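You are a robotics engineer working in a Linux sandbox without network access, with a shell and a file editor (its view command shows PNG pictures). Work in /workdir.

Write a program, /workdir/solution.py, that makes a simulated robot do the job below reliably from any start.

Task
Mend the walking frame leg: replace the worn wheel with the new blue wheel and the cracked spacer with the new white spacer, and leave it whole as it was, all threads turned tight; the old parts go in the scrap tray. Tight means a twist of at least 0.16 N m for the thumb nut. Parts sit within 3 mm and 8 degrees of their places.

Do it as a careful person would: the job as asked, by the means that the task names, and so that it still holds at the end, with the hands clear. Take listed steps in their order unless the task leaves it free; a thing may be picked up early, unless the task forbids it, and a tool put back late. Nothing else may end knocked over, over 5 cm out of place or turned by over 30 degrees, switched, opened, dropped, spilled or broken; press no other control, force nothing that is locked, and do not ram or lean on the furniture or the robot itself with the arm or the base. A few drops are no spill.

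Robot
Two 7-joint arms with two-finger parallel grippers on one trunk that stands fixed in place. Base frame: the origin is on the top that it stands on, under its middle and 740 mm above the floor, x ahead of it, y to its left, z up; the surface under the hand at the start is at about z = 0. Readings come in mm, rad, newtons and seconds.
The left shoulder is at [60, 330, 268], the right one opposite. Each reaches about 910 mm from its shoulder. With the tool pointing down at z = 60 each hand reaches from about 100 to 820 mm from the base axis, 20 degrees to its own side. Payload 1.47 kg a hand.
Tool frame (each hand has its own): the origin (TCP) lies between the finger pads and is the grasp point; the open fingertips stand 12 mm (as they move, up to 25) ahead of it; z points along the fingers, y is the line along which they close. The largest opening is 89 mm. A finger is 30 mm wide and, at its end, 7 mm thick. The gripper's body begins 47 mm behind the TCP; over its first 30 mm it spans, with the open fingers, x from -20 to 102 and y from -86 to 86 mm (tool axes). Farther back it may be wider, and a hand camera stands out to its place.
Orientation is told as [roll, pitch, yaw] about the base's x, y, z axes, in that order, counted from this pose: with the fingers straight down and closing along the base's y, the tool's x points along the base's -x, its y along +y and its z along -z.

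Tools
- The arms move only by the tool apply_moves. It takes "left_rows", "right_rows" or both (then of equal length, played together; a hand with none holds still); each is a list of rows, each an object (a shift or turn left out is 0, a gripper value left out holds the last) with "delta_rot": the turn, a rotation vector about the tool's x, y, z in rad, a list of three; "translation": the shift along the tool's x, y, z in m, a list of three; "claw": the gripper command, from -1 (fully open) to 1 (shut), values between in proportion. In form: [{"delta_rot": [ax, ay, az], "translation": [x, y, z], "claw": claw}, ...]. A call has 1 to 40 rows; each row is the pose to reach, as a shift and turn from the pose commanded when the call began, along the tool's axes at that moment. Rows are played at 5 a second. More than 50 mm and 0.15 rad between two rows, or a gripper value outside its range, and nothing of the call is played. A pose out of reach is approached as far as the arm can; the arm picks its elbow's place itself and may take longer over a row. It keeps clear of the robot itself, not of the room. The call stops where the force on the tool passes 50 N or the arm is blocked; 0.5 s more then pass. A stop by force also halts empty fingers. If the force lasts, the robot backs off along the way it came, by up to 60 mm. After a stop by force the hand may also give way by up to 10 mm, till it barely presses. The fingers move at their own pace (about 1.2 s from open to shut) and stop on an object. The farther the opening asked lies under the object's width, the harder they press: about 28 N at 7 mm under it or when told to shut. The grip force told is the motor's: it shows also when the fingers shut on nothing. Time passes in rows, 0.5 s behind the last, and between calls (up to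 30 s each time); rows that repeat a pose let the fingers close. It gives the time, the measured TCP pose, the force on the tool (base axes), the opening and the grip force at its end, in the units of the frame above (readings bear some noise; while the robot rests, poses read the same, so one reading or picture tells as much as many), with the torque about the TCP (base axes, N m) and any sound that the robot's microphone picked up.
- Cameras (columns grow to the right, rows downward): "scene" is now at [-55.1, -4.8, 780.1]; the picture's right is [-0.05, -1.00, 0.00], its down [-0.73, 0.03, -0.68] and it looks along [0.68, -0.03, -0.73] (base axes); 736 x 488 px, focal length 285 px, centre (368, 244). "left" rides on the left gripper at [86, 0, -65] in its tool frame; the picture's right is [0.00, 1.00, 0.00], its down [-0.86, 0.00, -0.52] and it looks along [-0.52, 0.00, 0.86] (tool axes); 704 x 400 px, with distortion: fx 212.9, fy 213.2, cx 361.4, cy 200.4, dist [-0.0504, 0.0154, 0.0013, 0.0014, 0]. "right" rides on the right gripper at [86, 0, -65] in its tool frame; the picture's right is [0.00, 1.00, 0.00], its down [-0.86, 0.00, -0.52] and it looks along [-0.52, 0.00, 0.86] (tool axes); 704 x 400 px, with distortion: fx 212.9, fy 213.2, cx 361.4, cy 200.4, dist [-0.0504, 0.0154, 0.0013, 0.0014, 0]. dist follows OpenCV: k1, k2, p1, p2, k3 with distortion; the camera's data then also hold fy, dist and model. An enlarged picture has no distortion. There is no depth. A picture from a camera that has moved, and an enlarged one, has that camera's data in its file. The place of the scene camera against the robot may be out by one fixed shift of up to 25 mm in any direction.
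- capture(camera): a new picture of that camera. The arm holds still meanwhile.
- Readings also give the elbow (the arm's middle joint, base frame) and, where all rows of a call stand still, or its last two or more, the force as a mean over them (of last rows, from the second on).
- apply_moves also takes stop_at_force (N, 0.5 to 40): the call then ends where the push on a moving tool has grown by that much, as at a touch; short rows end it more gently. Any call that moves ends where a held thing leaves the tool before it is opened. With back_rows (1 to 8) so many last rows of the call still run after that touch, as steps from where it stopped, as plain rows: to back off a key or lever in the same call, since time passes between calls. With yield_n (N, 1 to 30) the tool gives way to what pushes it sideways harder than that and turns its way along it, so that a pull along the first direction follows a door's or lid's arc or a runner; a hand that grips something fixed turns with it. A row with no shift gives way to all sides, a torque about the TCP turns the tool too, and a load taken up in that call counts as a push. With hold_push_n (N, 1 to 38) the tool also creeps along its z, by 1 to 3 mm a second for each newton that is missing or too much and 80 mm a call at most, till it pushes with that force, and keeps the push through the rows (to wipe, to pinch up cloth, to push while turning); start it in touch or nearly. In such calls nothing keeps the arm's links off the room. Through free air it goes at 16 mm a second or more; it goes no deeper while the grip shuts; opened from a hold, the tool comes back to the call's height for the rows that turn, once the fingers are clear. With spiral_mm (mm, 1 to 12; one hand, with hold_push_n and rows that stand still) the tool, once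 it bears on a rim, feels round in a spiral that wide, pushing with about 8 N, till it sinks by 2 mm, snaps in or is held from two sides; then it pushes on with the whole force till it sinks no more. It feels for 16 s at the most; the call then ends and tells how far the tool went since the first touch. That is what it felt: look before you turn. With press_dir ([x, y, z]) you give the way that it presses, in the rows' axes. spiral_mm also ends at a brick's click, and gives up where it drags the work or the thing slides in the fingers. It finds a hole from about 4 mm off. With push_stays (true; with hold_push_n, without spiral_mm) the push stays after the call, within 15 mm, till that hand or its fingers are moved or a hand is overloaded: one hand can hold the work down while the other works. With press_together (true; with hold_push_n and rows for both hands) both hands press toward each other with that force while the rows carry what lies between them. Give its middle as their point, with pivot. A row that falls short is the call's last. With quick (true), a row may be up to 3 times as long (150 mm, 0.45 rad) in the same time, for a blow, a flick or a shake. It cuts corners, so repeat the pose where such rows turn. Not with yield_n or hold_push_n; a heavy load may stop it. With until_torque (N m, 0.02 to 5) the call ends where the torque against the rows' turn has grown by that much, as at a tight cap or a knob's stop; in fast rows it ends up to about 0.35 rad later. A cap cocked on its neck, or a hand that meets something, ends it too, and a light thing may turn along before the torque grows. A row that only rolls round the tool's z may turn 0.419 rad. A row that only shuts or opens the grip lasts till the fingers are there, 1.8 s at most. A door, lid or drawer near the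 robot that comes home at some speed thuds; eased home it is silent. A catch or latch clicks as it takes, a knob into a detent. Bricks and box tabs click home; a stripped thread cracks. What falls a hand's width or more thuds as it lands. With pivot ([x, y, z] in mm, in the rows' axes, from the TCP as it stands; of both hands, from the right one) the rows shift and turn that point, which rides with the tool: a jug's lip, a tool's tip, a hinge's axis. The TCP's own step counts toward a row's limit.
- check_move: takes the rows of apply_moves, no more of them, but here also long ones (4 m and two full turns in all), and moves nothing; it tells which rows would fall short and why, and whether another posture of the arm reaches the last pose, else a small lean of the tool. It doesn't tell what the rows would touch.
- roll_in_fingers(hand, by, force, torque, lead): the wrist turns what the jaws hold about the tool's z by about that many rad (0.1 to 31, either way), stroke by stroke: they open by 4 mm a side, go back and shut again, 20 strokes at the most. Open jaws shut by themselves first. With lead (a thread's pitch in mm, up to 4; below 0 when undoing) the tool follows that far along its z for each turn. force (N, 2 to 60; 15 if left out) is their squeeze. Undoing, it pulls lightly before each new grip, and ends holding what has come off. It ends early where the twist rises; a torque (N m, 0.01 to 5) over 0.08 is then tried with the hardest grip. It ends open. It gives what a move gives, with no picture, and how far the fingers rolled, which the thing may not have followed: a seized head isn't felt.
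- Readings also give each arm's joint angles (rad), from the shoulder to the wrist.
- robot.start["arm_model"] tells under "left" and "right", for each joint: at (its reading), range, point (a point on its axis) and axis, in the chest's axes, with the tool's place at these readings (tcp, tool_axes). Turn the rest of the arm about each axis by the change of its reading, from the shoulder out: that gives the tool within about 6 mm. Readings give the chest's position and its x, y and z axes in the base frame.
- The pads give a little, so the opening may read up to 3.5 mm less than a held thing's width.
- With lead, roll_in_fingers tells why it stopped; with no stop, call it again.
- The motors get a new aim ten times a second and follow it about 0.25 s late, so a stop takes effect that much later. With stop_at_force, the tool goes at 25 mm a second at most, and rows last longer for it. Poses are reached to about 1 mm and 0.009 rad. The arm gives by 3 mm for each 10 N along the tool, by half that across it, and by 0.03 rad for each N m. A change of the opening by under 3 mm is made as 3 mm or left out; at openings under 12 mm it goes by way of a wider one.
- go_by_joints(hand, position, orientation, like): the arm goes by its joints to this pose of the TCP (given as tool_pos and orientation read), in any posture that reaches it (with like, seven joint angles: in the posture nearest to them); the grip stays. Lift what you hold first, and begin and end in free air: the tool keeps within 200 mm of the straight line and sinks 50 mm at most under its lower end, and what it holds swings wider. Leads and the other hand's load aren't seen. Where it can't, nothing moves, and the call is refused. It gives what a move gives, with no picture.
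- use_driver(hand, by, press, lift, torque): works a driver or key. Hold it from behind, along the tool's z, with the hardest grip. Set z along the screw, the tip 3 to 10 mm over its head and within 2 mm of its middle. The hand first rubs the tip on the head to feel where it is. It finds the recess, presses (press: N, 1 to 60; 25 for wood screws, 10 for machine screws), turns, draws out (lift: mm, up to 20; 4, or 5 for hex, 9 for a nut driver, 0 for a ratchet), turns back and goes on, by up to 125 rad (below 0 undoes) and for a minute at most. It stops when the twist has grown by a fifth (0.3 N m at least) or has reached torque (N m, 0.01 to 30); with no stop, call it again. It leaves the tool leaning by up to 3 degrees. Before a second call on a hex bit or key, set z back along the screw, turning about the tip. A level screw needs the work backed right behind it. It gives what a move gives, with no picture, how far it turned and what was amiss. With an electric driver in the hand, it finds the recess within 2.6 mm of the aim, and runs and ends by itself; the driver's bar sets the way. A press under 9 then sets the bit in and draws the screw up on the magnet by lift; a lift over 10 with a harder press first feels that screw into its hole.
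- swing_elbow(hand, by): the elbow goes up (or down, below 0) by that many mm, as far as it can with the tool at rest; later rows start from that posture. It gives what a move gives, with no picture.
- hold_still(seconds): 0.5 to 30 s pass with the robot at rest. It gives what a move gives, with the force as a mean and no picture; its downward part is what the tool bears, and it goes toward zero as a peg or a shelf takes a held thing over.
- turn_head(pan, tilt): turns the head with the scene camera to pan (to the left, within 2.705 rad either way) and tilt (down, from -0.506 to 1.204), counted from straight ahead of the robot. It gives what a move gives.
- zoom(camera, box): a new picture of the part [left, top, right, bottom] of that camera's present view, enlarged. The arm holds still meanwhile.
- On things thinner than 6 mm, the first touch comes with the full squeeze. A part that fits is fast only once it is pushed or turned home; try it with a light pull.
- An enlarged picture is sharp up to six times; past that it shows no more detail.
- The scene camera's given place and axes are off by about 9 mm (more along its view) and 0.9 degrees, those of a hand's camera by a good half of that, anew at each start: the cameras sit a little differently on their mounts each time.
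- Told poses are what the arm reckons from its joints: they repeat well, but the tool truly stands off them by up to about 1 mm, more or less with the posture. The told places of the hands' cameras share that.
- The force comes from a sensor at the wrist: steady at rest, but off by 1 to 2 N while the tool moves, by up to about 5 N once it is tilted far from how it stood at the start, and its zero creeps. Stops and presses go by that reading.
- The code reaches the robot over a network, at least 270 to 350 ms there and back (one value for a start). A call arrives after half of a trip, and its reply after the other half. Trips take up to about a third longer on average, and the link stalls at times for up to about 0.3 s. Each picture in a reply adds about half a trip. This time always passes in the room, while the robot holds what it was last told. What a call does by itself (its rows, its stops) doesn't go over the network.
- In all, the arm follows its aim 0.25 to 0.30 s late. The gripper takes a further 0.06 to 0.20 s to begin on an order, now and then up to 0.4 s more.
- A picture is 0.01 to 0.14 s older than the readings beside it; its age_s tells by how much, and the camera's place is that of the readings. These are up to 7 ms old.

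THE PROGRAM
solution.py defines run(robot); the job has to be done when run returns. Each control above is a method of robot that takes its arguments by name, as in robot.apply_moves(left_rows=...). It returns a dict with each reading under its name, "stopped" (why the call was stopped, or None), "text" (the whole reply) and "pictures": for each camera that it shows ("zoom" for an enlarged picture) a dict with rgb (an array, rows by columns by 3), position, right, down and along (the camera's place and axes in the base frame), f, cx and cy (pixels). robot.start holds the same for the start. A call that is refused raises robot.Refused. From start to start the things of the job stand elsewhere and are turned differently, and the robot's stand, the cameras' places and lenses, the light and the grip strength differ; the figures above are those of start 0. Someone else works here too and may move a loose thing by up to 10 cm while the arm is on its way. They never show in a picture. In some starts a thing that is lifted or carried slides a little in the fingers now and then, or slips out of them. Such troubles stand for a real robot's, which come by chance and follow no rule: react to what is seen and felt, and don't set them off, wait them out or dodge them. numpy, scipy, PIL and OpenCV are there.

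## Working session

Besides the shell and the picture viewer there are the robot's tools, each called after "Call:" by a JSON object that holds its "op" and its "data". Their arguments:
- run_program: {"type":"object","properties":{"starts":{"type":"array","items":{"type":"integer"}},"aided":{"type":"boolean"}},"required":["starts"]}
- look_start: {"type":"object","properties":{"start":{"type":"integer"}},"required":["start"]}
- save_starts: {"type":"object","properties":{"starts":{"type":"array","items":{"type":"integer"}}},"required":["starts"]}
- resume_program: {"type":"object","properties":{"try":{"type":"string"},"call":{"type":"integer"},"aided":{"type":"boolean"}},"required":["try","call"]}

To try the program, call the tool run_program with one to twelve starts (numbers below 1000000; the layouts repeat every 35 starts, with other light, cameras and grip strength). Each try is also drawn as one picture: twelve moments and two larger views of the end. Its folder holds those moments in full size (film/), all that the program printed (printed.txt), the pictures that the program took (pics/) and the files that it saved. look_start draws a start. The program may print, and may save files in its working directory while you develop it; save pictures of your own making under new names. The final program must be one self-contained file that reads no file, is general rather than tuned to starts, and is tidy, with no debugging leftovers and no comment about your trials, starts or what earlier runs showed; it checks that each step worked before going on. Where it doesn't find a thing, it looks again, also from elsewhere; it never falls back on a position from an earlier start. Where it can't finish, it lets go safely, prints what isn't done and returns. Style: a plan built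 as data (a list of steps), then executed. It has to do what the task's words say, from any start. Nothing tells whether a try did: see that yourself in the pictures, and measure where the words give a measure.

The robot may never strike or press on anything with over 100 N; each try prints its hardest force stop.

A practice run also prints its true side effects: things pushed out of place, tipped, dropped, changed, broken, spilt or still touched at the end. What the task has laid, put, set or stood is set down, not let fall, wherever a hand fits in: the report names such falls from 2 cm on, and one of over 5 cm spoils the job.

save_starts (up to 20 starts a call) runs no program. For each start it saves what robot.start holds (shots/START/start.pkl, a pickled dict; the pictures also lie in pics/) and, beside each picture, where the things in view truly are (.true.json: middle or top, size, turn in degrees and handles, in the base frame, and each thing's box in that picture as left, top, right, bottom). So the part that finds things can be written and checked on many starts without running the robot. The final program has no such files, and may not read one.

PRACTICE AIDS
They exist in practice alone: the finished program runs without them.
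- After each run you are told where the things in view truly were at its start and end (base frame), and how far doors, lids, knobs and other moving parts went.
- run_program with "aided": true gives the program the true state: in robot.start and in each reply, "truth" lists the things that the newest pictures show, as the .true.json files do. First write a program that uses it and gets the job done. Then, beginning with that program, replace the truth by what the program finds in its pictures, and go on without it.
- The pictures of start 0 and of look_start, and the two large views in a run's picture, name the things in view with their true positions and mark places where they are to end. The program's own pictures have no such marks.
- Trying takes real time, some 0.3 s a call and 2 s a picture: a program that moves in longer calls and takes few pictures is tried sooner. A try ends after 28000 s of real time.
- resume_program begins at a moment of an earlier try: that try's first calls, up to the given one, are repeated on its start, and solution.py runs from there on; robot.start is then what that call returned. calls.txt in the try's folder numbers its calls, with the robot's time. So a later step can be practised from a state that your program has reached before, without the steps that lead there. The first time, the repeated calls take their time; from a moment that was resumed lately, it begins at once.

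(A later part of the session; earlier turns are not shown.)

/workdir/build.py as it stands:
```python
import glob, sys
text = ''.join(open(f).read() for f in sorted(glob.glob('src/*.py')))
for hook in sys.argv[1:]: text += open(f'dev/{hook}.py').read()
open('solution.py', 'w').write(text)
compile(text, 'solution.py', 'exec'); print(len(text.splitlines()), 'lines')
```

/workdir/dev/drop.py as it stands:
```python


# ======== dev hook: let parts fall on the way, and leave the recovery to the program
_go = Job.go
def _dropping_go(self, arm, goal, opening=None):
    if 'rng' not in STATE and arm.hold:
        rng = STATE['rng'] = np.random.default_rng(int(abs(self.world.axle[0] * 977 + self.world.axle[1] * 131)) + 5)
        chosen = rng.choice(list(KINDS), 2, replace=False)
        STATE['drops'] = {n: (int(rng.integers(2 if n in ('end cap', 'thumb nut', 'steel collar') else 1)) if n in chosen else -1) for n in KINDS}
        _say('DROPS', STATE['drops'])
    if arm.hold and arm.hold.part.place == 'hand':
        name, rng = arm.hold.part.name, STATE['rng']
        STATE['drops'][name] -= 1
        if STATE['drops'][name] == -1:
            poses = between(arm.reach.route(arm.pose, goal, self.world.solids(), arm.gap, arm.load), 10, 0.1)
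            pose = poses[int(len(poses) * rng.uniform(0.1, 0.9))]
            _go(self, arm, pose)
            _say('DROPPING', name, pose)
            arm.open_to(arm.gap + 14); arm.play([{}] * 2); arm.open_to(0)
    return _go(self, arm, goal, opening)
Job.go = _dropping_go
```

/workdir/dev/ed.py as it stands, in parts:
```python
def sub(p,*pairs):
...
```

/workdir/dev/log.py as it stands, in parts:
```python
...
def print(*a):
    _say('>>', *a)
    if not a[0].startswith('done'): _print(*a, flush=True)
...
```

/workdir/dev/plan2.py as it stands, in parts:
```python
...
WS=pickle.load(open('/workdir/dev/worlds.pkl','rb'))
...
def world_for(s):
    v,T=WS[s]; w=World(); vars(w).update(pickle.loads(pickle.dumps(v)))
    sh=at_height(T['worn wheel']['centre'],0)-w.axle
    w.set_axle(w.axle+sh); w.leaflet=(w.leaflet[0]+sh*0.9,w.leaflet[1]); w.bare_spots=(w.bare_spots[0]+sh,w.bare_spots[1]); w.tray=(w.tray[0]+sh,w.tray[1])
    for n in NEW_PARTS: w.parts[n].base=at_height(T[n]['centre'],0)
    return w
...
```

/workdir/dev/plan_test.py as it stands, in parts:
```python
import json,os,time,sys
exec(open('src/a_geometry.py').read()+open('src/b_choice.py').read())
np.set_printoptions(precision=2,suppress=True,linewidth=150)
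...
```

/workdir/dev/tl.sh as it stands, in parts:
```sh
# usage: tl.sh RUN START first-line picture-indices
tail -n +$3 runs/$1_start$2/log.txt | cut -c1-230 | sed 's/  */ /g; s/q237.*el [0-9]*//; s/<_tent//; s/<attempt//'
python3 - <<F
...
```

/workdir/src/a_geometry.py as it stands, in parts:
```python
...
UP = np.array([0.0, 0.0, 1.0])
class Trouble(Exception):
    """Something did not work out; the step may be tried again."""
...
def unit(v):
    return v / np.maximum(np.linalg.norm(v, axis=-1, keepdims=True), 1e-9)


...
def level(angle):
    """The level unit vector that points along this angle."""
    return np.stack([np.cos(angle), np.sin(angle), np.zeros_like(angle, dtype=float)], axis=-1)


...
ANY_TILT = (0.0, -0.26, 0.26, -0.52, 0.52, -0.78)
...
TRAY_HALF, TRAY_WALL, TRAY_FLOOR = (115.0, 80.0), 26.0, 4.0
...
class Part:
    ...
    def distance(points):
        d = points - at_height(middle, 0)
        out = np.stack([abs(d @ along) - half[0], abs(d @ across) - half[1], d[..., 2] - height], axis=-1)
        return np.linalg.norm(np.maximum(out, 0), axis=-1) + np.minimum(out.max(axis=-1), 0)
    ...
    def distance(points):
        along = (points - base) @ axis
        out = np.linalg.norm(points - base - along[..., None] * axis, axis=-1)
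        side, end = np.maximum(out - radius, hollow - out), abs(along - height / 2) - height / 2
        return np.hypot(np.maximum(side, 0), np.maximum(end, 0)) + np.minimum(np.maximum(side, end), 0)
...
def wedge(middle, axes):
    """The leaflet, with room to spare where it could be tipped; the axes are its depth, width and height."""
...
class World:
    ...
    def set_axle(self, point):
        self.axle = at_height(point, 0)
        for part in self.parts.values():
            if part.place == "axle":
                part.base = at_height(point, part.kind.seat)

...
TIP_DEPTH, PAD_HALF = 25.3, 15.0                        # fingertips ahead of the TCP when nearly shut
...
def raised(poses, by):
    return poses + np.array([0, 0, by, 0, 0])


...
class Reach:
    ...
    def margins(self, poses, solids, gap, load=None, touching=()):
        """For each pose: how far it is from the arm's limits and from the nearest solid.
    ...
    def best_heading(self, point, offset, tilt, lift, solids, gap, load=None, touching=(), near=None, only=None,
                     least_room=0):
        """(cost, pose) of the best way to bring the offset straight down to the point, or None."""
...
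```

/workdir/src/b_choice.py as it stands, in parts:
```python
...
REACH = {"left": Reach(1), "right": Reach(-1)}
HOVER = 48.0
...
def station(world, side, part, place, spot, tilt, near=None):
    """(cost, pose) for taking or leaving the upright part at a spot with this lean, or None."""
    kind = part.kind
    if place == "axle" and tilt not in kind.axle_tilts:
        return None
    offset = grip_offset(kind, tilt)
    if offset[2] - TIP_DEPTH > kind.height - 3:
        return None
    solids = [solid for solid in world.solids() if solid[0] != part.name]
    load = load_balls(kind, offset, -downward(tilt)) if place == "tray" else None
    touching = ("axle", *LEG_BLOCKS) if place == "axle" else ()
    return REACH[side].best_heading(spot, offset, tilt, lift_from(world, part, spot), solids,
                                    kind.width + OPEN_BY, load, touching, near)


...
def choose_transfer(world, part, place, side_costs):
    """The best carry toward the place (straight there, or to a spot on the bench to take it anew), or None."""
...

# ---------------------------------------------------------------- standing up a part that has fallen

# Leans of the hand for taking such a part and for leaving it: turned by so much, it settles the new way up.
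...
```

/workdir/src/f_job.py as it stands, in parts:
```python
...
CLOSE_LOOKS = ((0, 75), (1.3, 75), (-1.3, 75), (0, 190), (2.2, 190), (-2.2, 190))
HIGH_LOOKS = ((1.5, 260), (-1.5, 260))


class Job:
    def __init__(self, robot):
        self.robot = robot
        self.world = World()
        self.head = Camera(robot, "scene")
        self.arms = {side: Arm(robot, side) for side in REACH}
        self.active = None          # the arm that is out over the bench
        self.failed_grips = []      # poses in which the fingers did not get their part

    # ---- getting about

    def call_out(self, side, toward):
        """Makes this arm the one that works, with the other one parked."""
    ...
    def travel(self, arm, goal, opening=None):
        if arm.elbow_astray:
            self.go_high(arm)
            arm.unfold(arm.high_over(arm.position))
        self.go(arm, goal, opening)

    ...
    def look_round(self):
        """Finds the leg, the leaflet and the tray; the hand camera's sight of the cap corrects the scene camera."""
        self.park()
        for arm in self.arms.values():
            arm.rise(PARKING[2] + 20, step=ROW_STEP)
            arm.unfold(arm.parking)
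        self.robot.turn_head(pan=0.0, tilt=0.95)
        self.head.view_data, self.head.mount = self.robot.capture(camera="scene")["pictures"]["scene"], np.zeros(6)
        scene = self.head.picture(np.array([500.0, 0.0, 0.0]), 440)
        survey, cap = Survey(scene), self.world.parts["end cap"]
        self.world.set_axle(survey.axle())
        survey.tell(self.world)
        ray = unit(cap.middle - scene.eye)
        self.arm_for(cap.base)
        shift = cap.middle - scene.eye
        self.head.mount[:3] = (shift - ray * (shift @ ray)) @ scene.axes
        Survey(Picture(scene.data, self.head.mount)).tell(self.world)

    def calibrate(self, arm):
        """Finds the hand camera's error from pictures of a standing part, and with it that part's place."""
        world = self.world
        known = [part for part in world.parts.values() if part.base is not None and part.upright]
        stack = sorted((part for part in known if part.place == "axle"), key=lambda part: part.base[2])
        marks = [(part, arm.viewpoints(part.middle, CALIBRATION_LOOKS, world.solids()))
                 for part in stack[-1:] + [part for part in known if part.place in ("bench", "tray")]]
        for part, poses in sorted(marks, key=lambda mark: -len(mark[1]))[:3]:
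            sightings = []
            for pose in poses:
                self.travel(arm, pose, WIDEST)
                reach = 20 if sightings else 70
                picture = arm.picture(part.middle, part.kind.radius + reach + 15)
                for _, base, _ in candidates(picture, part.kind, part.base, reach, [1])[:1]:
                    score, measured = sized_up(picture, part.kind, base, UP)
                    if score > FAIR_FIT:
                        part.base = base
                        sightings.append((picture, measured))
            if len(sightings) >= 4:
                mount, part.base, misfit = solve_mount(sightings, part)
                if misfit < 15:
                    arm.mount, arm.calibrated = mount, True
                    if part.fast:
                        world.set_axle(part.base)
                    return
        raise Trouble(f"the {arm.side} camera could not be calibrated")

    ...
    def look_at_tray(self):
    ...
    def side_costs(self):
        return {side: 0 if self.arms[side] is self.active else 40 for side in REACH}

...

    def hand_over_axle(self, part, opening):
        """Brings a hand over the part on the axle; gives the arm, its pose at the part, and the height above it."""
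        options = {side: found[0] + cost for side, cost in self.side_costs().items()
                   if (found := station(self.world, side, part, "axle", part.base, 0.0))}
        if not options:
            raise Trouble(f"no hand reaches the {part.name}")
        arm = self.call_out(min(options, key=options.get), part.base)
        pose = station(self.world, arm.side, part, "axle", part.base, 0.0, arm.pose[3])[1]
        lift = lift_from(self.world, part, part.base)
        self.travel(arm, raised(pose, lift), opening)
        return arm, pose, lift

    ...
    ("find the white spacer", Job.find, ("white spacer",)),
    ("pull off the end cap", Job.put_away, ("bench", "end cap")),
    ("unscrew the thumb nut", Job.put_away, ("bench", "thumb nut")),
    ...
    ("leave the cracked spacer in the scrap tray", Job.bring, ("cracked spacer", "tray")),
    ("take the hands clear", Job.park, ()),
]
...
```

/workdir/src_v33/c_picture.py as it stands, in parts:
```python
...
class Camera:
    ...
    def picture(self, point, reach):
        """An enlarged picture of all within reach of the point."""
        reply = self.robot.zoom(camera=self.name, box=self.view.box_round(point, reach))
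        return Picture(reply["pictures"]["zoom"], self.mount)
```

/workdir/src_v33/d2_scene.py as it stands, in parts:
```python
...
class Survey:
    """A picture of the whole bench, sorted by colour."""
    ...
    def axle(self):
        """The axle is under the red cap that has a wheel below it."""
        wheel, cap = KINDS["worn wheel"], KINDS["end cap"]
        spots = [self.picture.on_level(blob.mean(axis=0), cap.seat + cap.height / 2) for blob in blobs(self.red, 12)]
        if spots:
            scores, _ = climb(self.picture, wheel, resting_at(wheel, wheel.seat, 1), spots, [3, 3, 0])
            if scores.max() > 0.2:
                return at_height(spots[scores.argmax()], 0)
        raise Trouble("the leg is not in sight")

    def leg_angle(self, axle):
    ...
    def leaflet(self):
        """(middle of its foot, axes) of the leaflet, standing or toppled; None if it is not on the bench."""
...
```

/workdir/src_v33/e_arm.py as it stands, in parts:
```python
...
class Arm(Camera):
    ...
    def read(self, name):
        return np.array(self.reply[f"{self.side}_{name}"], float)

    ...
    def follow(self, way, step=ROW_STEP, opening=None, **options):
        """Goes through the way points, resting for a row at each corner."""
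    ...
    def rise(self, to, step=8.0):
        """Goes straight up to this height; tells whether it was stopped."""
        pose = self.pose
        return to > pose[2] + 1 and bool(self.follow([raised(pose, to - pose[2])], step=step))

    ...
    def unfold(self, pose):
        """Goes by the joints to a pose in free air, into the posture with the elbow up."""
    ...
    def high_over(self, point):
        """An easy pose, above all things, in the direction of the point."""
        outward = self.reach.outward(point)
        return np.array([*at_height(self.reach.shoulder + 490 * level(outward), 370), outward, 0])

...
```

```bash
cd /workdir && for s in 15 6; do sed -n '4,60p' runs/034_start$s/log.txt | cut -c1-200 | sed 's/  */ /g; s/q237.*el [0-9]*//; s/<_tent//; s/<attempt//'; echo; done
```

```text
 LEAF None
 ridge [463.15 -59.25 192.82] z [ 0.13 -0.51 -0.85]
 #6 t14 l unfold [407.6 -15.5 370.3 -0.79 -0. ] F [-0.2 0. 0. ] Mz 0.0 gap 88.8 
 #7 t16 l open_to [406.4 -16.6 370.4 -0.79 -0. ] F [-0.3 -0.4 0. ] Mz 0.01 gap 88.8 
 #8 t22 l _glide [453.8 -19.7 256.2 0.24 -0. ] F [-0.1 -0.2 0.2] Mz 0.0 gap 88.8 
 #10 t28 l _glide [467.2 -77.3 165.1 0.24 0. ] F [-0.2 -0.2 0.2] Mz 0.02 gap 88.8 
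 [0.73 0.2 0.02 2.14 0.78 0.43 0.33]
 #12 t30 l _tent [467.3 -76.9 165. 0.25 0. ] F [ 0. -0.3 0.1] Mz 0.01 gap 88.8 
 #13 t32 l open_to [467.5 -77.1 165.4 0.25 0. ] F [-0.6 -0.2 2.9] Mz -0.05 gap 62.8 
 #14 t34 l _tent [467.5 -77.1 165.4 0.25 0. ] F [-0.7 -0.4 2.9] Mz 0.06 gap 62.8 
 LEAF ([496.0, -191.0, 101.0], -166.0, 88)
 #17 t37 l _glide [467.8 -75.8 174.6 0.25 -0. ] F [-1.2 2. -1.4] Mz 0.09 gap 58.0 
 #18 t39 l _tent [467.8 -75.9 174.6 0.25 -0. ] F [-1.2 2.1 -1.3] Mz 0.09 gap 58.0 
 moment [0.05 0.04 0.09]
 LEAF ([497.0, -192.0, 103.0], -166.0, 89)
 #20 t42 l _glide [467.6 -77.9 205.6 0.24 -0. ] F [-0.7 0.9 -2. ] Mz 0.08 gap 46.4 
 #21 t44 l _tent [467.2 -77.4 205.2 0.24 -0. ] F [-0.5 0.4 -1.9] Mz 0.01 gap 46.0 
 moment [0.18 0.08 0.01]
 LEAF ([499.0, -194.0, 114.0], -165.0, 94)
 #23 t48 l _glide [468.2 -77.8 270.6 0.24 0. ] F [-0.2 -0.2 0.5] Mz 0.01 gap 0.0  stopped in row 14 (left hand): the held thing left the tool; the comma
 #24 t50 l _tent [468.2 -77.8 270.4 0.24 0. ] F [ 0. -0.4 0. ] Mz 0.0 gap 0.0 
 moment [ 0.02 -0.02 0. ]
 LEAF ([499.0, -193.0, 101.0], -163.0, 88)
 #26 t61 l _tent [468.2 -77.8 270.4 0.24 0. ] F [ 0. -0.4 0. ] Mz -0.01 gap 0.0 
 LEAF ([499.0, -193.0, 101.0], -163.0, 88)
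 #29 t66 l _glide [468.1 -77.2 208.5 0.24 0. ] F [ 0.4 -0.8 1. ] Mz 0.0 gap 0.0  stopped in row 16 (left hand): the force on the tool changed by as much as
 #30 t68 l open_to [466.9 -78. 211.7 0.24 -0. ] F [-2.1 -0.9 5.7] Mz 0.08 gap 88.4 
 #31 t71 l _glide [454. -19.3 253.4 0.25 0.01] F [ 0.1 -0.6 0. ] Mz -0.01 gap 88.8 
 LEAF ([501.0, -193.0, 101.0], -163.0, 88)
 >> done: tent
 >> real s 110

 ridge [ 432.33 -103.91 236.42] z [ 0.07 0.41 -0.91]
 #5 t13 r unfold [472.4 -66.4 369.9 0.57 -0. ] F [0. 0. 0.1] Mz 0.0 gap 88.8 
 #6 t15 r open_to [472.5 -65.4 369.8 0.57 -0. ] F [-0.1 -0.1 0. ] Mz -0.01 gap 88.8 
 #7 t20 r _glide [ 427.5 -135.6 306.1 0.47 -0.25] F [ 0. -0.3 0.3] Mz 0.0 gap 88.8 
 #9 t26 r _glide [433.7 -89.7 205.3 0.47 -0.25] F [ 0. -0.2 0.3] Mz 0.01 gap 88.8 
 [ 0.53 -0.21 -0.08 2.42 0.5 0.73 -0.32]
 #11 t29 r _tent [433.9 -90. 205.5 0.47 -0.25] F [-0.1 -0.2 0.3] Mz 0.0 gap 88.8 
 #12 t31 r open_to [434.1 -90. 205.9 0.47 -0.25] F [-0.3 -0.2 2.9] Mz 0.04 gap 62.7 
 #13 t33 r _tent [434.1 -90. 205.9 0.47 -0.25] F [-0.1 -0.1 2.8] Mz 0.04 gap 62.7 
 LEAF ([415.0, 13.0, 123.0], 22.0, 99)
 #16 t36 r _glide [435. -89.9 215.3 0.47 -0.24] F [ 0.6 -1.1 0.4] Mz -0.01 gap 56.0 
 #17 t38 r _tent [434.8 -89.9 215.2 0.47 -0.24] F [ 0.9 -1.2 0.8] Mz -0.02 gap 56.0 
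 moment [-0.02 0. -0.02]
 LEAF ([415.0, 14.0, 122.0], 22.0, 101)
 #19 t42 r _glide [433.5 -90. 245.8 0.47 -0.25] F [ 0.5 -0.5 -1.1] Mz -0.03 gap 30.4 
 #20 t44 r _tent [433.4 -90. 245.7 0.47 -0.25] F [ 0.6 -0.6 -0.8] Mz -0.02 gap 30.4 
 moment [-0.08 -0.05 -0.02]
 LEAF ([414.0, 15.0, 120.0], 23.0, 105)
 #22 t46 r _glide [434.1 -90.7 281.8 0.47 -0.25] F [ 0.1 -0.4 0. ] Mz 0.0 gap 0.0  stopped in row 8 (right hand): the held thing left the tool; the command
 #23 t48 r _tent [434.2 -90.7 281.7 0.47 -0.25] F [ 0.1 -0.3 0. ] Mz 0.0 gap 0.0 
 moment [0.04 0.01 0. ]
 LEAF ([411.0, 7.0, 123.0], 25.0, 99)
 #25 t60 r _tent [434.2 -90.7 281.7 0.47 -0.25] F [ 0.2 -0.4 0. ] Mz 0.01 gap 0.0 
 LEAF ([411.0, 7.0, 123.0], 25.0, 99)
 #28 t64 r _glide [433.9 -89.8 251.4 0.47 -0.25] F [-0.1 -0.1 0.4] Mz 0.02 gap 0.0  stopped in row 9 (right hand): the force on the tool changed by as much
 #29 t66 r open_to [433.9 -90. 254.2 0.47 -0.25] F [-2. 0.2 4.8] Mz -0.04 gap 88.3 
 #30 t68 r _glide [ 427.7 -135.7 303.6 0.47 -0.25] F [ 0.5 -0.1 0.5] Mz 0.02 gap 88.8 
 LEAF ([425.0, -11.0, 121.0], 22.0, 98)
 >> done: tent
 >> real s 107
```

```bash
cd /workdir && python3 - <<'E'
import sys; sys.path.insert(0,'dev')
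from ed import sub
sub('src/b_choice.py',
('''# ---------------------------------------------------------------- standing up a part that has fallen
''','''# ---------------------------------------------------------------- sliding the tray

def tray_way_out(world):
    """The least free shift along its length that has the tray's inside clear of the leaflet."""
    middle, angle = world.tray
    inside = np.array([middle + u * level(angle) + v * level(angle + np.pi / 2)
                       for u in range(-100, 101, 25) for v in (-65, 0, 65)])
    others = [distance for name, distance in world.solids() if name not in ("tray", "leaflet")]
    for by in sorted(range(-180, 181, 20), key=abs):
        points = inside + by * level(angle)
        if ((world.leaflet is None or wedge(*world.leaflet)(points + 45 * UP).min() > 0)
                and (by == 0 or min(distance(points + 10 * UP).min() for distance in others) > 20)):
            return by * level(angle)
    return np.zeros(3)


def choose_shove(world, start, shift, side_costs):
    """(side, pose) with the shut fingertips at the start from which the hand can go on by the shift, or None."""
    solids, options = world.solids(), []
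    for (side, reach), tilt in itertools.product(REACH.items(), ANY_TILT):
        tip = np.array([PAD_HALF * np.sign(tilt), 0, TIP_DEPTH])
        found = reach.best_heading(start, tip, tilt, HOVER, solids, 0, touching=("tray",))
        if found and min(reach.margins(found[1][None] + [*shift, 0, 0], solids, 0, touching=("tray",)))[0] > 0:
            options.append((found[0] + side_costs[side] + 45 * abs(tilt), side, found[1]))
    return min(options, key=lambda option: option[0])[1:] if options else None


# ---------------------------------------------------------------- standing up a part that has fallen
'''))
sub('src/d2_scene.py',
('''        """The axle is under the red cap that has a wheel below it."""''','''        """The axle is under the red cap that has a wheel below it; None if there is no such cap."""'''),
('''        raise Trouble("the leg is not in sight")
''','''        return None
'''))
sub('src/f_job.py',
('''HIGH_LOOKS = ((1.5, 260), (-1.5, 260))
''','''HIGH_LOOKS = ((1.5, 260), (-1.5, 260))
BENCH_MIDDLE = np.array([500.0, 0.0, 0.0])
TRAY_STAYS_OUT = 25.0       # a tray that was covered goes back all but this far, for the wheel's hub to fit
'''),
('''        self.failed_grips = []      # poses in which the fingers did not get their part
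''','''        self.failed_grips = []      # poses in which the fingers did not get their part
        self.tray_home = None       # where the tray stood and the way out from there, if it had to be drawn out
'''),
('''        scene = self.head.picture(np.array([500.0, 0.0, 0.0]), 440)
        survey, cap = Survey(scene), self.world.parts["end cap"]
        self.world.set_axle(survey.axle())
''','''        scene = self.head.picture(BENCH_MIDDLE, 440)
        survey, cap = Survey(scene), self.world.parts["end cap"]
        self.world.set_axle(self.look_for_leg() if (axle := survey.axle()) is None else axle)
'''),
('''    def calibrate(self, arm):''','''    def look_for_leg(self):
        """Looks for the axle with each hand's camera, from high over the bench."""
        for arm in self.arms.values():
            arm.unfold(arm.high_over(BENCH_MIDDLE) + [0, 0, 30, 2.3 * arm.reach.sign, 0])
            axle = Survey(arm.picture(BENCH_MIDDLE, 440)).axle()
            arm.unfold(arm.parking)
            if axle is not None:
                return axle
        raise Trouble("the leg is not in sight")

    def calibrate(self, arm):'''),
('''    def hand_over_axle(self, part, opening):''','''    def slide_tray(self, out_by):
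        """Brings the tray so far out of its own place, with the shut fingers against its outer end wall."""
        home, out = self.tray_home
        for _ in range(4):
            self.look_at_tray()
            middle = self.world.tray[0]
            by = out_by - (middle - home) @ out
            if abs(by) < 15:
                return
            start = middle + out * (TRAY_HALF[0] - 32 * np.sign(by)) + UP * (TRAY_FLOOR + 7)
            shift = out * (by + 20 * np.sign(by))
            if not (shove := choose_shove(self.world, start, shift, self.side_costs())):
                raise Trouble("no hand can slide the scrap tray")
            arm, pose = self.call_out(shove[0], start), shove[1]
            self.travel(arm, raised(pose, HOVER), 0)
            if not arm.follow([pose], step=4, stop_at_force=5):
                arm.follow([pose + [*shift, 0, 0], pose + [*(shift - 8 * unit(shift)), 0, 0]], step=5, stop_at_force=12)
            arm.rise(pose[2] + HOVER)
            self.world.tray = middle + out * by, self.world.tray[1]
        raise Trouble("the scrap tray does not slide")

    def uncover_tray(self):
        """Draws the tray out if the leaflet lies over it."""
        if self.tray_home or np.any(tray_way_out(self.world)):
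            self.look_at_tray()
            if np.any(shift := tray_way_out(self.world)):
                self.tray_home = self.tray_home or (self.world.tray[0], unit(shift))
                self.slide_tray((self.world.tray[0] + shift - self.tray_home[0]) @ self.tray_home[1])

    def return_tray(self):
        if self.tray_home:
            self.slide_tray(TRAY_STAYS_OUT)

    def hand_over_axle(self, part, opening):'''),
('''    ("pull off the end cap", Job.put_away''','''    ("see that the scrap tray is free", Job.uncover_tray, ()),
    ("pull off the end cap", Job.put_away'''),
('''    ("take the hands clear", Job.park, ()),''','''    ("leave the scrap tray in its place", Job.return_tray, ()),
    ("take the hands clear", Job.park, ()),'''))
E
awk 'length>120' src/*.py; cat > /tmp/tw.py <<'E'
exec(open('/workdir/dev/plan2.py').read().split("if __name__")[0])
for s in sorted(WS):
    try: w=world_for(s)
    except KeyError: continue
    sh=tray_way_out(w)
    if np.any(sh):
        print(s,sh,w.tray,w.leaflet[0]); m,a=w.tray; out=unit(sh); sc=dict(left=0,right=40)
        print(choose_shove(w,m+out*83+UP*11,sh+20*out,sc)); w.tray=(m+sh,a)
        print(choose_shove(w,m+sh+out*147+UP*11,-sh+5*out,sc))
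        for n in ('end cap','thumb nut','steel collar'): w.parts[n].place='hand'
        for n in ('worn wheel','cracked spacer'):
            p=w.parts[n]; t=choose_transfer(w,p,'tray',sc); print(t); p.place,p.base='tray',t.spot
E
python3 /tmp/tw.py
```

```text
9 [ -9.49 119.62   0.  ] (array([ 769.73, -144.46,    0.  ]), np.float64(1.65)) [ 727.01 -431.05   96.38]
('left', array([763.39, -62.1 ,  40.41,   2.09,   0.52]))
('left', array([748.75, 121.29,  40.41,   1.91,   0.52]))
Transfer(side='left', take=array([593.65,  95.38, 118.41,   0.97,   0.52]), put=array([755.2 ,  13.06,  54.41,   1.97,   0.52]), place='tray', spot=array([757.71,   7.07,   4.  ]), cost=np.float64(69.23261867288555), open_by=22.0)
Transfer(side='left', take=array([594.64,  94.54,  82.91,   0.77,   0.52]), put=array([444.35,  94.82,  30.91,   0.84,   0.52]), place='bench', spot=array([440.,  90.,   0.]), cost=np.float64(169.87273370723182), open_by=22.0)
```

```bash
cd /workdir && sed -i "s/    if arm.hold and arm.hold.part.place == 'hand':/    if arm.hold and arm.hold.part.place == 'hand' and not self.tray_home:/" dev/drop.py && python3 build.py log vlog drop && python3 -c "import solution" && rm -rf src_v35 && cp -r src src_v35
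```

```text
2028 lines
```

Call:
{"op": "run_program", "data": {"starts": [9,44,2,3,4,7,10,11,12,13,14,16], "aided": true}}

```text
start 9: the program ran to its end; ended at 784 s after 267 calls; force stops 0; side effects: none; picture: runs/035_start9/film.png
truly, at the start (base frame, mm): white spacer middle [801.0, 188.0, 8.0], turned -138.0 degrees; blue wheel middle [625.0, 322.0, 19.0], turned 22.0 degrees; steel collar middle [590.0, 90.0, 111.0], turned 90.0 degrees; thumb nut middle [590.0, 90.0, 124.0], turned 90.0 degrees; end cap middle [590.0, 90.0, 144.0], turned 90.0 degrees; worn wheel middle [590.0, 90.0, 87.0], turned 90.0 degrees; cracked spacer middle [590.0, 90.0, 60.0], turned 90.0 degrees; scrap tray top [759.0, -141.0, 4.0], turned 94.0 degrees
truly, at the end (base frame, mm): white spacer middle [801.0, 188.0, 8.0], turned -138.0 degrees; blue wheel middle [625.0, 322.0, 19.0], turned 22.0 degrees; steel collar middle [741.0, 216.0, 5.0], turned 90.0 degrees; thumb nut middle [516.0, 217.0, 8.0], turned -178.0 degrees; end cap middle [466.0, 14.0, 9.0], turned 20.0 degrees; worn wheel middle [750.0, 5.0, 23.0], turned 146.0 degrees; cracked spacer middle [732.0, -92.0, 12.0], turned 31.0 degrees; scrap tray top [757.0, -23.0, 4.0], turned 100.0 degrees
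  the white spacer is not as it was
  the white spacer is not as it was
  the fingers met something over the white spacer
  the white spacer is not as it was
  the white spacer is not as it was
  the white spacer is not as it was
  no hand can bring the white spacer to the axle
  no hand can bring the white spacer to the axle
  no hand can bring the white spacer to the axle
  the white spacer is not as it was
  no hand can bring the white spacer to the axle
  no hand can bring the white spacer to the axle
  no hand can bring the white spacer to the axle
  no hand can bring the white spacer to the axle
not done: fit the white spacer; fit the blue wheel; refit the steel collar; screw the thumb nut on tight; press the end cap on; leave the worn wheel in the scrap tray; leave the cracked spacer in the scrap tray; leave the scrap tray in its place; take the hands clear
real s 1077

start 44: the program ran to its end; ended at 67 s after 56 calls; force stops 0; side effects: none; picture: runs/035_start44/film.png
truly, at the start (base frame, mm): white spacer middle [801.0, 188.0, 8.0], turned -138.0 degrees; blue wheel middle [625.0, 322.0, 19.0], turned 22.0 degrees; steel collar middle [590.0, 90.0, 111.0], turned 90.0 degrees; thumb nut middle [590.0, 90.0, 124.0], turned 90.0 degrees; end cap middle [590.0, 90.0, 144.0], turned 90.0 degrees; worn wheel middle [590.0, 90.0, 87.0], turned 90.0 degrees; cracked spacer middle [590.0, 90.0, 60.0], turned 90.0 degrees; scrap tray top [759.0, -141.0, 4.0], turned 94.0 degrees
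truly, at the end (base frame, mm): white spacer middle [801.0, 188.0, 8.0], turned -138.0 degrees; blue wheel middle [625.0, 322.0, 19.0], turned 22.0 degrees; steel collar middle [590.0, 90.0, 111.0], turned 90.0 degrees; thumb nut middle [590.0, 90.0, 124.0], turned 90.0 degrees; end cap middle [590.0, 90.0, 144.0], turned 90.0 degrees; worn wheel middle [590.0, 90.0, 87.0], turned 90.0 degrees; cracked spacer middle [590.0, 90.0, 60.0], turned 90.0 degrees; scrap tray top [759.0, -141.0, 4.0], turned 94.0 degrees
  the scrap tray is not in sight
  the scrap tray is not in sight
  the scrap tray is not in sight
  the scrap tray is not in sight
  the scrap tray is not in sight
  the scrap tray is not in sight
  the scrap tray is not in sight
  the scrap tray is not in sight
not done: look over the bench; find the blue wheel; find the white spacer; see that the scrap tray is free; pull off the end cap; unscrew the thumb nut; lift off the steel collar; lift off the worn wheel; lift off the cracked spacer; gather what has strayed; fit the white spacer; fit the blue wheel; refit the steel collar; screw the thumb nut on tight; press the end cap on; leave the worn wheel in the scrap tray; leave the cracked spacer in the scrap tray; leave the scrap tray in its place; take the hands clear
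real s 92

start 2: the program ran to its end; ended at 1392 s after 506 calls; force stops 0; side effects: none; picture: runs/035_start2/film.png
truly, at the start (base frame, mm): white spacer middle [457.0, -31.0, 8.0], turned 10.0 degrees; blue wheel middle [683.0, 122.0, 19.0], turned -55.0 degrees; thumb nut middle [540.0, -10.0, 124.0], turned 90.0 degrees; end cap middle [540.0, -10.0, 144.0], turned 90.0 degrees; worn wheel middle [540.0, -10.0, 87.0], turned 90.0 degrees; scrap tray top [632.0, -351.0, 4.0], turned 91.0 degrees; leaflet middle [323.0, 16.0, 133.0], turned 91.0 degrees
truly, at the end (base frame, mm): white spacer middle [540.0, -10.0, 60.0], turned -65.0 degrees; blue wheel middle [540.0, -10.0, 87.0], turned -63.0 degrees; steel collar middle [540.0, -10.0, 111.0], turned 136.0 degrees; thumb nut middle [540.0, -10.0, 124.0], turned -85.0 degrees; end cap middle [540.0, -10.0, 144.0], turned 134.0 degrees; worn wheel middle [635.0, -382.0, 23.0], turned 97.0 degrees; cracked spacer middle [633.0, -290.0, 12.0], turned 58.0 degrees; scrap tray top [632.0, -351.0, 4.0], turned 91.0 degrees
  the end cap slipped out of the fingers
  the thumb nut slipped out of the fingers
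  the blue wheel slipped out of the fingers
  the end cap slipped out of the fingers
  the end cap is not as it was
  the end cap is not as it was
  the end cap is not as it was
  the end cap is not as it was
  the end cap slipped out of the fingers
  the end cap slipped out of the fingers
real s 1816

start 3: the program ran to its end; ended at 1010 s after 298 calls; force stops 0; side effects: walker spacer old was dropped, not set down; picture: runs/035_start3/film.png
truly, at the start (base frame, mm): white spacer middle [567.0, 215.0, 8.0], turned -99.0 degrees; blue wheel middle [541.0, 373.0, 19.0], turned -34.0 degrees; thumb nut middle [540.0, 90.0, 124.0], turned 90.0 degrees; end cap middle [540.0, 90.0, 144.0], turned 90.0 degrees; worn wheel middle [540.0, 90.0, 87.0], turned 90.0 degrees; cracked spacer middle [540.0, 90.0, 60.0], turned 90.0 degrees; scrap tray top [691.0, -76.0, 4.0], turned 86.0 degrees; leaflet middle [310.0, 33.0, 133.0], turned 99.0 degrees
truly, at the end (base frame, mm): white spacer middle [540.0, 90.0, 60.0], turned -124.0 degrees; blue wheel middle [540.0, 90.0, 87.0], turned -26.0 degrees; steel collar middle [540.0, 90.0, 111.0], turned 102.0 degrees; thumb nut middle [540.0, 90.0, 124.0], turned 98.0 degrees; end cap middle [540.0, 90.0, 144.0], turned -40.0 degrees; worn wheel middle [693.0, -45.0, 23.0], turned 17.0 degrees; cracked spacer middle [751.0, -112.0, 15.0], turned 45.0 degrees; scrap tray top [691.0, -76.0, 4.0], turned 86.0 degrees; yarn peg middle [510.0, -660.0, 69.0], turned 90.0 degrees
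  the cracked spacer slipped out of the fingers
  the end cap slipped out of the fingers
  the fingers met something over the end cap
real s 1300

start 4: the program ran to its end; ended at 1138 s after 368 calls; force stops 0; side effects: none; picture: runs/035_start4/film.png
truly, at the start (base frame, mm): white spacer middle [534.0, 67.0, 8.0], turned -107.0 degrees; blue wheel middle [573.0, 255.0, 19.0], turned -34.0 degrees; thumb nut middle [540.0, -10.0, 124.0], turned 90.0 degrees; end cap middle [540.0, -10.0, 144.0], turned 90.0 degrees; worn wheel middle [540.0, -10.0, 87.0], turned 90.0 degrees; scrap tray top [687.0, -218.0, 4.0], turned 81.0 degrees; leaflet middle [290.0, 2.0, 133.0], turned 91.0 degrees
truly, at the end (base frame, mm): 
  the white spacer slipped out of the fingers
  the blue wheel slipped out of the fingers
  the thumb nut slipped out of the fingers
  the end cap is not as it was
real s 1472

start 7: the program ran to its end; ended at 1493 s after 608 calls; force stops 0; side effects: none; picture: runs/035_start7/film.png
truly, at the start (base frame, mm): white spacer middle [829.0, 96.0, 8.0], turned 41.0 degrees; blue wheel middle [630.0, 179.0, 19.0], turned -111.0 degrees; thumb nut middle [590.0, -60.0, 124.0], turned 90.0 degrees; end cap middle [590.0, -60.0, 144.0], turned 90.0 degrees; worn wheel middle [590.0, -60.0, 87.0], turned 90.0 degrees; scrap tray top [723.0, -351.0, 4.0], turned 67.0 degrees; leaflet middle [384.0, -55.0, 133.0], turned 98.0 degrees
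truly, at the end (base frame, mm): white spacer middle [590.0, -60.0, 60.0], turned -27.0 degrees; blue wheel middle [590.0, -60.0, 87.0], turned -137.0 degrees; steel collar middle [590.0, -60.0, 111.0], turned 117.0 degrees; thumb nut middle [493.0, -19.0, 8.0], turned -141.0 degrees; end cap middle [489.0, 98.0, 9.0], turned -134.0 degrees; worn wheel middle [708.0, -382.0, 23.0], turned 81.0 degrees; cracked spacer middle [714.0, -282.0, 12.0], turned 99.0 degrees; scrap tray top [723.0, -351.0, 4.0], turned 67.0 degrees
  the end cap slipped out of the fingers
  the blue wheel slipped out of the fingers
  the thumb nut is not as it was
  no hand can bring the thumb nut to the axle
  no hand can bring the thumb nut to the axle
  no hand can bring the thumb nut to the axle
  the thumb nut is nowhere to be seen
  the thumb nut is nowhere to be seen
  no hand can bring the thumb nut to the axle
  no hand can bring the thumb nut to the axle
  no hand can bring the thumb nut to the axle
not done: screw the thumb nut on tight; press the end cap on; leave the worn wheel in the scrap tray; leave the cracked spacer in the scrap tray; leave the scrap tray in its place; take the hands clear
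real s 2129

start 10: the program ran to its end; ended at 1039 s after 288 calls; force stops 0; side effects: walker wheel old was dropped, not set down; picture: runs/035_start10/film.png
truly, at the start (base frame, mm): white spacer middle [816.0, -38.0, 8.0], turned -176.0 degrees; blue wheel middle [579.0, 164.0, 19.0], turned -79.0 degrees; thumb nut middle [590.0, -10.0, 124.0], turned 90.0 degrees; end cap middle [590.0, -10.0, 144.0], turned 90.0 degrees; worn wheel middle [590.0, -10.0, 87.0], turned 90.0 degrees; scrap tray top [692.0, -365.0, 4.0], turned 69.0 degrees; leaflet middle [325.0, -6.0, 133.0], turned 90.0 degrees
truly, at the end (base frame, mm): white spacer middle [590.0, -10.0, 60.0], turned -119.0 degrees; blue wheel middle [590.0, -11.0, 87.0], turned -35.0 degrees; steel collar middle [590.0, -10.0, 111.0], turned 88.0 degrees; thumb nut middle [590.0, -10.0, 124.0], turned 98.0 degrees; end cap middle [590.0, -10.0, 144.0], turned 93.0 degrees; worn wheel middle [698.0, -319.0, 23.0], turned 80.0 degrees; cracked spacer middle [670.0, -426.0, 12.0], turned -145.0 degrees; scrap tray top [693.0, -365.0, 4.0], turned 69.0 degrees
  the worn wheel slipped out of the fingers
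  the end cap slipped out of the fingers
real s 1360

start 11: the program ran to its end; ended at 1122 s after 395 calls; force stops 0; side effects: walker wheel old was dropped, not set down; picture: runs/035_start11/film.png
truly, at the start (base frame, mm): white spacer middle [742.0, 214.0, 8.0], turned 35.0 degrees; blue wheel middle [498.0, 145.0, 19.0], turned -122.0 degrees; thumb nut middle [540.0, -10.0, 124.0], turned 90.0 degrees; end cap middle [540.0, -10.0, 144.0], turned 90.0 degrees; worn wheel middle [540.0, -10.0, 87.0], turned 90.0 degrees; scrap tray top [691.0, -234.0, 4.0], turned 95.0 degrees; leaflet middle [279.0, -49.0, 133.0], turned 89.0 degrees
truly, at the end (base frame, mm): white spacer middle [540.0, -10.0, 60.0], turned 0.0 degrees; blue wheel middle [540.0, -10.0, 87.0], turned -88.0 degrees; steel collar middle [540.0, -10.0, 111.0], turned 89.0 degrees; thumb nut middle [540.0, -10.0, 124.0], turned 99.0 degrees; end cap middle [540.0, -10.0, 144.0], turned 96.0 degrees; worn wheel middle [689.0, -197.0, 23.0], turned 79.0 degrees; cracked spacer middle [696.0, -291.0, 15.0], turned -88.0 degrees; scrap tray top [691.0, -234.0, 4.0], turned 95.0 degrees
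  the worn wheel slipped out of the fingers
  the cracked spacer slipped out of the fingers
  the fingers met something over the cracked spacer
  the fingers met something over the cracked spacer
  the fingers met something over the cracked spacer
real s 1479

start 12: the program ran to its end; ended at 1046 s after 311 calls; force stops 0; side effects: none; picture: runs/035_start12/film.png
truly, at the start (base frame, mm): white spacer middle [741.0, 66.0, 8.0], turned 115.0 degrees; blue wheel middle [549.0, 238.0, 19.0], turned -132.0 degrees; steel collar middle [540.0, 90.0, 111.0], turned 90.0 degrees; thumb nut middle [540.0, 90.0, 124.0], turned 90.0 degrees; end cap middle [540.0, 90.0, 144.0], turned 90.0 degrees; worn wheel middle [540.0, 90.0, 87.0], turned 90.0 degrees; cracked spacer middle [540.0, 90.0, 60.0], turned 90.0 degrees; scrap tray top [676.0, -257.0, 4.0], turned 65.0 degrees; leaflet middle [294.0, 31.0, 133.0], turned 95.0 degrees
truly, at the end (base frame, mm): white spacer middle [540.0, 90.0, 60.0], turned 172.0 degrees; blue wheel middle [540.0, 90.0, 87.0], turned -137.0 degrees; steel collar middle [540.0, 89.0, 111.0], turned 86.0 degrees; thumb nut middle [540.0, 90.0, 124.0], turned 90.0 degrees; end cap middle [540.0, 90.0, 144.0], turned -5.0 degrees; worn wheel middle [666.0, -287.0, 23.0], turned 87.0 degrees; cracked spacer middle [713.0, -187.0, 12.0], turned 140.0 degrees; scrap tray top [676.0, -257.0, 4.0], turned 65.0 degrees; yarn peg middle [510.0, -660.0, 69.0], turned 90.0 degrees
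  the end cap slipped out of the fingers
  the cracked spacer slipped out of the fingers
real s 1372

start 13: the program ran to its end; ended at 2690 s after 859 calls; force stops 0; side effects: walker wheel old on the floor; walker wheel old was dropped, not set down; picture: runs/035_start13/film.png
truly, at the start (base frame, mm): white spacer middle [665.0, 302.0, 8.0], turned -55.0 degrees; blue wheel middle [774.0, 304.0, 19.0], turned -99.0 degrees; steel collar middle [640.0, 190.0, 111.0], turned 90.0 degrees; thumb nut middle [640.0, 190.0, 124.0], turned 90.0 degrees; end cap middle [640.0, 190.0, 144.0], turned 90.0 degrees; worn wheel middle [640.0, 190.0, 87.0], turned 90.0 degrees; scrap tray top [765.0, -146.0, 4.0], turned 68.0 degrees; leaflet middle [412.0, 141.0, 133.0], turned 85.0 degrees
truly, at the end (base frame, mm): 
  the worn wheel slipped out of the fingers
  the worn wheel is nowhere to be seen for now
  the steel collar slipped out of the fingers
  the worn wheel is nowhere to be seen
  the worn wheel is nowhere to be seen
  the worn wheel is nowhere to be seen
  the worn wheel is nowhere to be seen
  the worn wheel is nowhere to be seen
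  the worn wheel is nowhere to be seen
  the worn wheel is nowhere to be seen
  the worn wheel is nowhere to be seen
not done: leave the worn wheel in the scrap tray; leave the cracked spacer in the scrap tray; leave the scrap tray in its place; take the hands clear
real s 4094

start 14: the program ran to its end; ended at 1371 s after 832 calls; force stops 0; side effects: walker cap on the floor; picture: runs/035_start14/film.png
truly, at the start (base frame, mm): white spacer middle [663.0, 110.0, 8.0], turned -111.0 degrees; blue wheel middle [531.0, 147.0, 19.0], turned -159.0 degrees; thumb nut middle [540.0, -60.0, 124.0], turned 90.0 degrees; end cap middle [540.0, -60.0, 144.0], turned 90.0 degrees; worn wheel middle [540.0, -60.0, 87.0], turned 90.0 degrees; cracked spacer middle [540.0, -60.0, 60.0], turned 90.0 degrees; scrap tray top [621.0, -413.0, 4.0], turned 76.0 degrees; leaflet middle [281.0, -139.0, 133.0], turned 90.0 degrees
truly, at the end (base frame, mm): white spacer middle [540.0, -60.0, 60.0], turned -84.0 degrees; blue wheel middle [540.0, -60.0, 87.0], turned -163.0 degrees; steel collar middle [540.0, -60.0, 111.0], turned 135.0 degrees; thumb nut middle [540.0, -60.0, 124.0], turned -131.0 degrees; end cap middle [1325.0, -565.0, -731.0], turned -29.0 degrees; worn wheel middle [629.0, -383.0, 23.0], turned 90.0 degrees; cracked spacer middle [609.0, -473.0, 12.0], turned 11.0 degrees; scrap tray top [621.0, -413.0, 4.0], turned 76.0 degrees
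  the thumb nut slipped out of the fingers
  the end cap slipped out of the fingers
  the end cap is nowhere to be seen
  the end cap is nowhere to be seen
  the end cap is nowhere to be seen
  the end cap is nowhere to be seen
  the end cap is nowhere to be seen
  the end cap is nowhere to be seen
  the end cap is nowhere to be seen
not done: press the end cap on; leave the worn wheel in the scrap tray; leave the cracked spacer in the scrap tray; leave the scrap tray in its place; take the hands clear
real s 1877

start 16: the program ran to its end; ended at 1000 s after 287 calls; force stops 0; side effects: none; picture: runs/035_start16/film.png
truly, at the start (base frame, mm): white spacer middle [687.0, 71.0, 8.0], turned 137.0 degrees; blue wheel middle [634.0, 217.0, 19.0], turned 146.0 degrees; steel collar middle [590.0, -60.0, 111.0], turned 90.0 degrees; thumb nut middle [590.0, -60.0, 124.0], turned 90.0 degrees; end cap middle [590.0, -60.0, 144.0], turned 90.0 degrees; worn wheel middle [590.0, -60.0, 87.0], turned 90.0 degrees; cracked spacer middle [590.0, -60.0, 60.0], turned 90.0 degrees; scrap tray top [690.0, -399.0, 4.0], turned 64.0 degrees; leaflet middle [381.0, -89.0, 133.0], turned 96.0 degrees; scrap tray middle [690.0, -399.0, 13.0], turned 64.0 degrees
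truly, at the end (base frame, mm): white spacer middle [590.0, -60.0, 60.0], turned -173.0 degrees; blue wheel middle [590.0, -60.0, 87.0], turned -117.0 degrees; steel collar middle [590.0, -60.0, 111.0], turned 105.0 degrees; thumb nut middle [590.0, -60.0, 124.0], turned -49.0 degrees; end cap middle [590.0, -60.0, 144.0], turned 139.0 degrees; worn wheel middle [678.0, -430.0, 23.0], turned 100.0 degrees; cracked spacer middle [721.0, -345.0, 12.0], turned 70.0 degrees; scrap tray top [690.0, -399.0, 4.0], turned 64.0 degrees
  the thumb nut slipped out of the fingers
  the steel collar slipped out of the fingers
  the steel collar does not go down the axle
real s 1330
```

```bash
cd /workdir && ls && ls runs | tail -15 && wc -l src/*.py && cat runs/035_start9/printed.txt | tail -30
```

```text
build.py
dev
m.png
m2.png
m3.png
mont.py
pics
r1.txt
r2.txt
runs
shots
solution.py
src
src_v25
src_v27
src_v31
src_v32
src_v33
src_v35
start0
t.py
t2.py
tab.py
033_start111
034_start15
034_start6
035_start10
035_start11
035_start12
035_start13
035_start14
035_start16
035_start2
035_start3
035_start4
035_start44
035_start7
035_start9
  488 src/a_geometry.py
  236 src/b_choice.py
   84 src/c_picture.py
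  249 src/d1_vision.py
  113 src/d2_scene.py
  185 src/e_arm.py
  567 src/f_job.py
 1922 total
  the white spacer is not as it was
  the white spacer is not as it was
  the fingers met something over the white spacer
  the white spacer is not as it was
  the white spacer is not as it was
  the white spacer is not as it was
  no hand can bring the white spacer to the axle
  no hand can bring the white spacer to the axle
  no hand can bring the white spacer to the axle
  the white spacer is not as it was
  no hand can bring the white spacer to the axle
  no hand can bring the white spacer to the axle
  no hand can bring the white spacer to the axle
  no hand can bring the white spacer to the axle
not done: fit the white spacer; fit the blue wheel; refit the steel collar; screw the thumb nut on tight; press the end cap on; leave the worn wheel in the scrap tray; leave the cracked spacer in the scrap tray; leave the scrap tray in its place; take the hands clear
real s 1077
```

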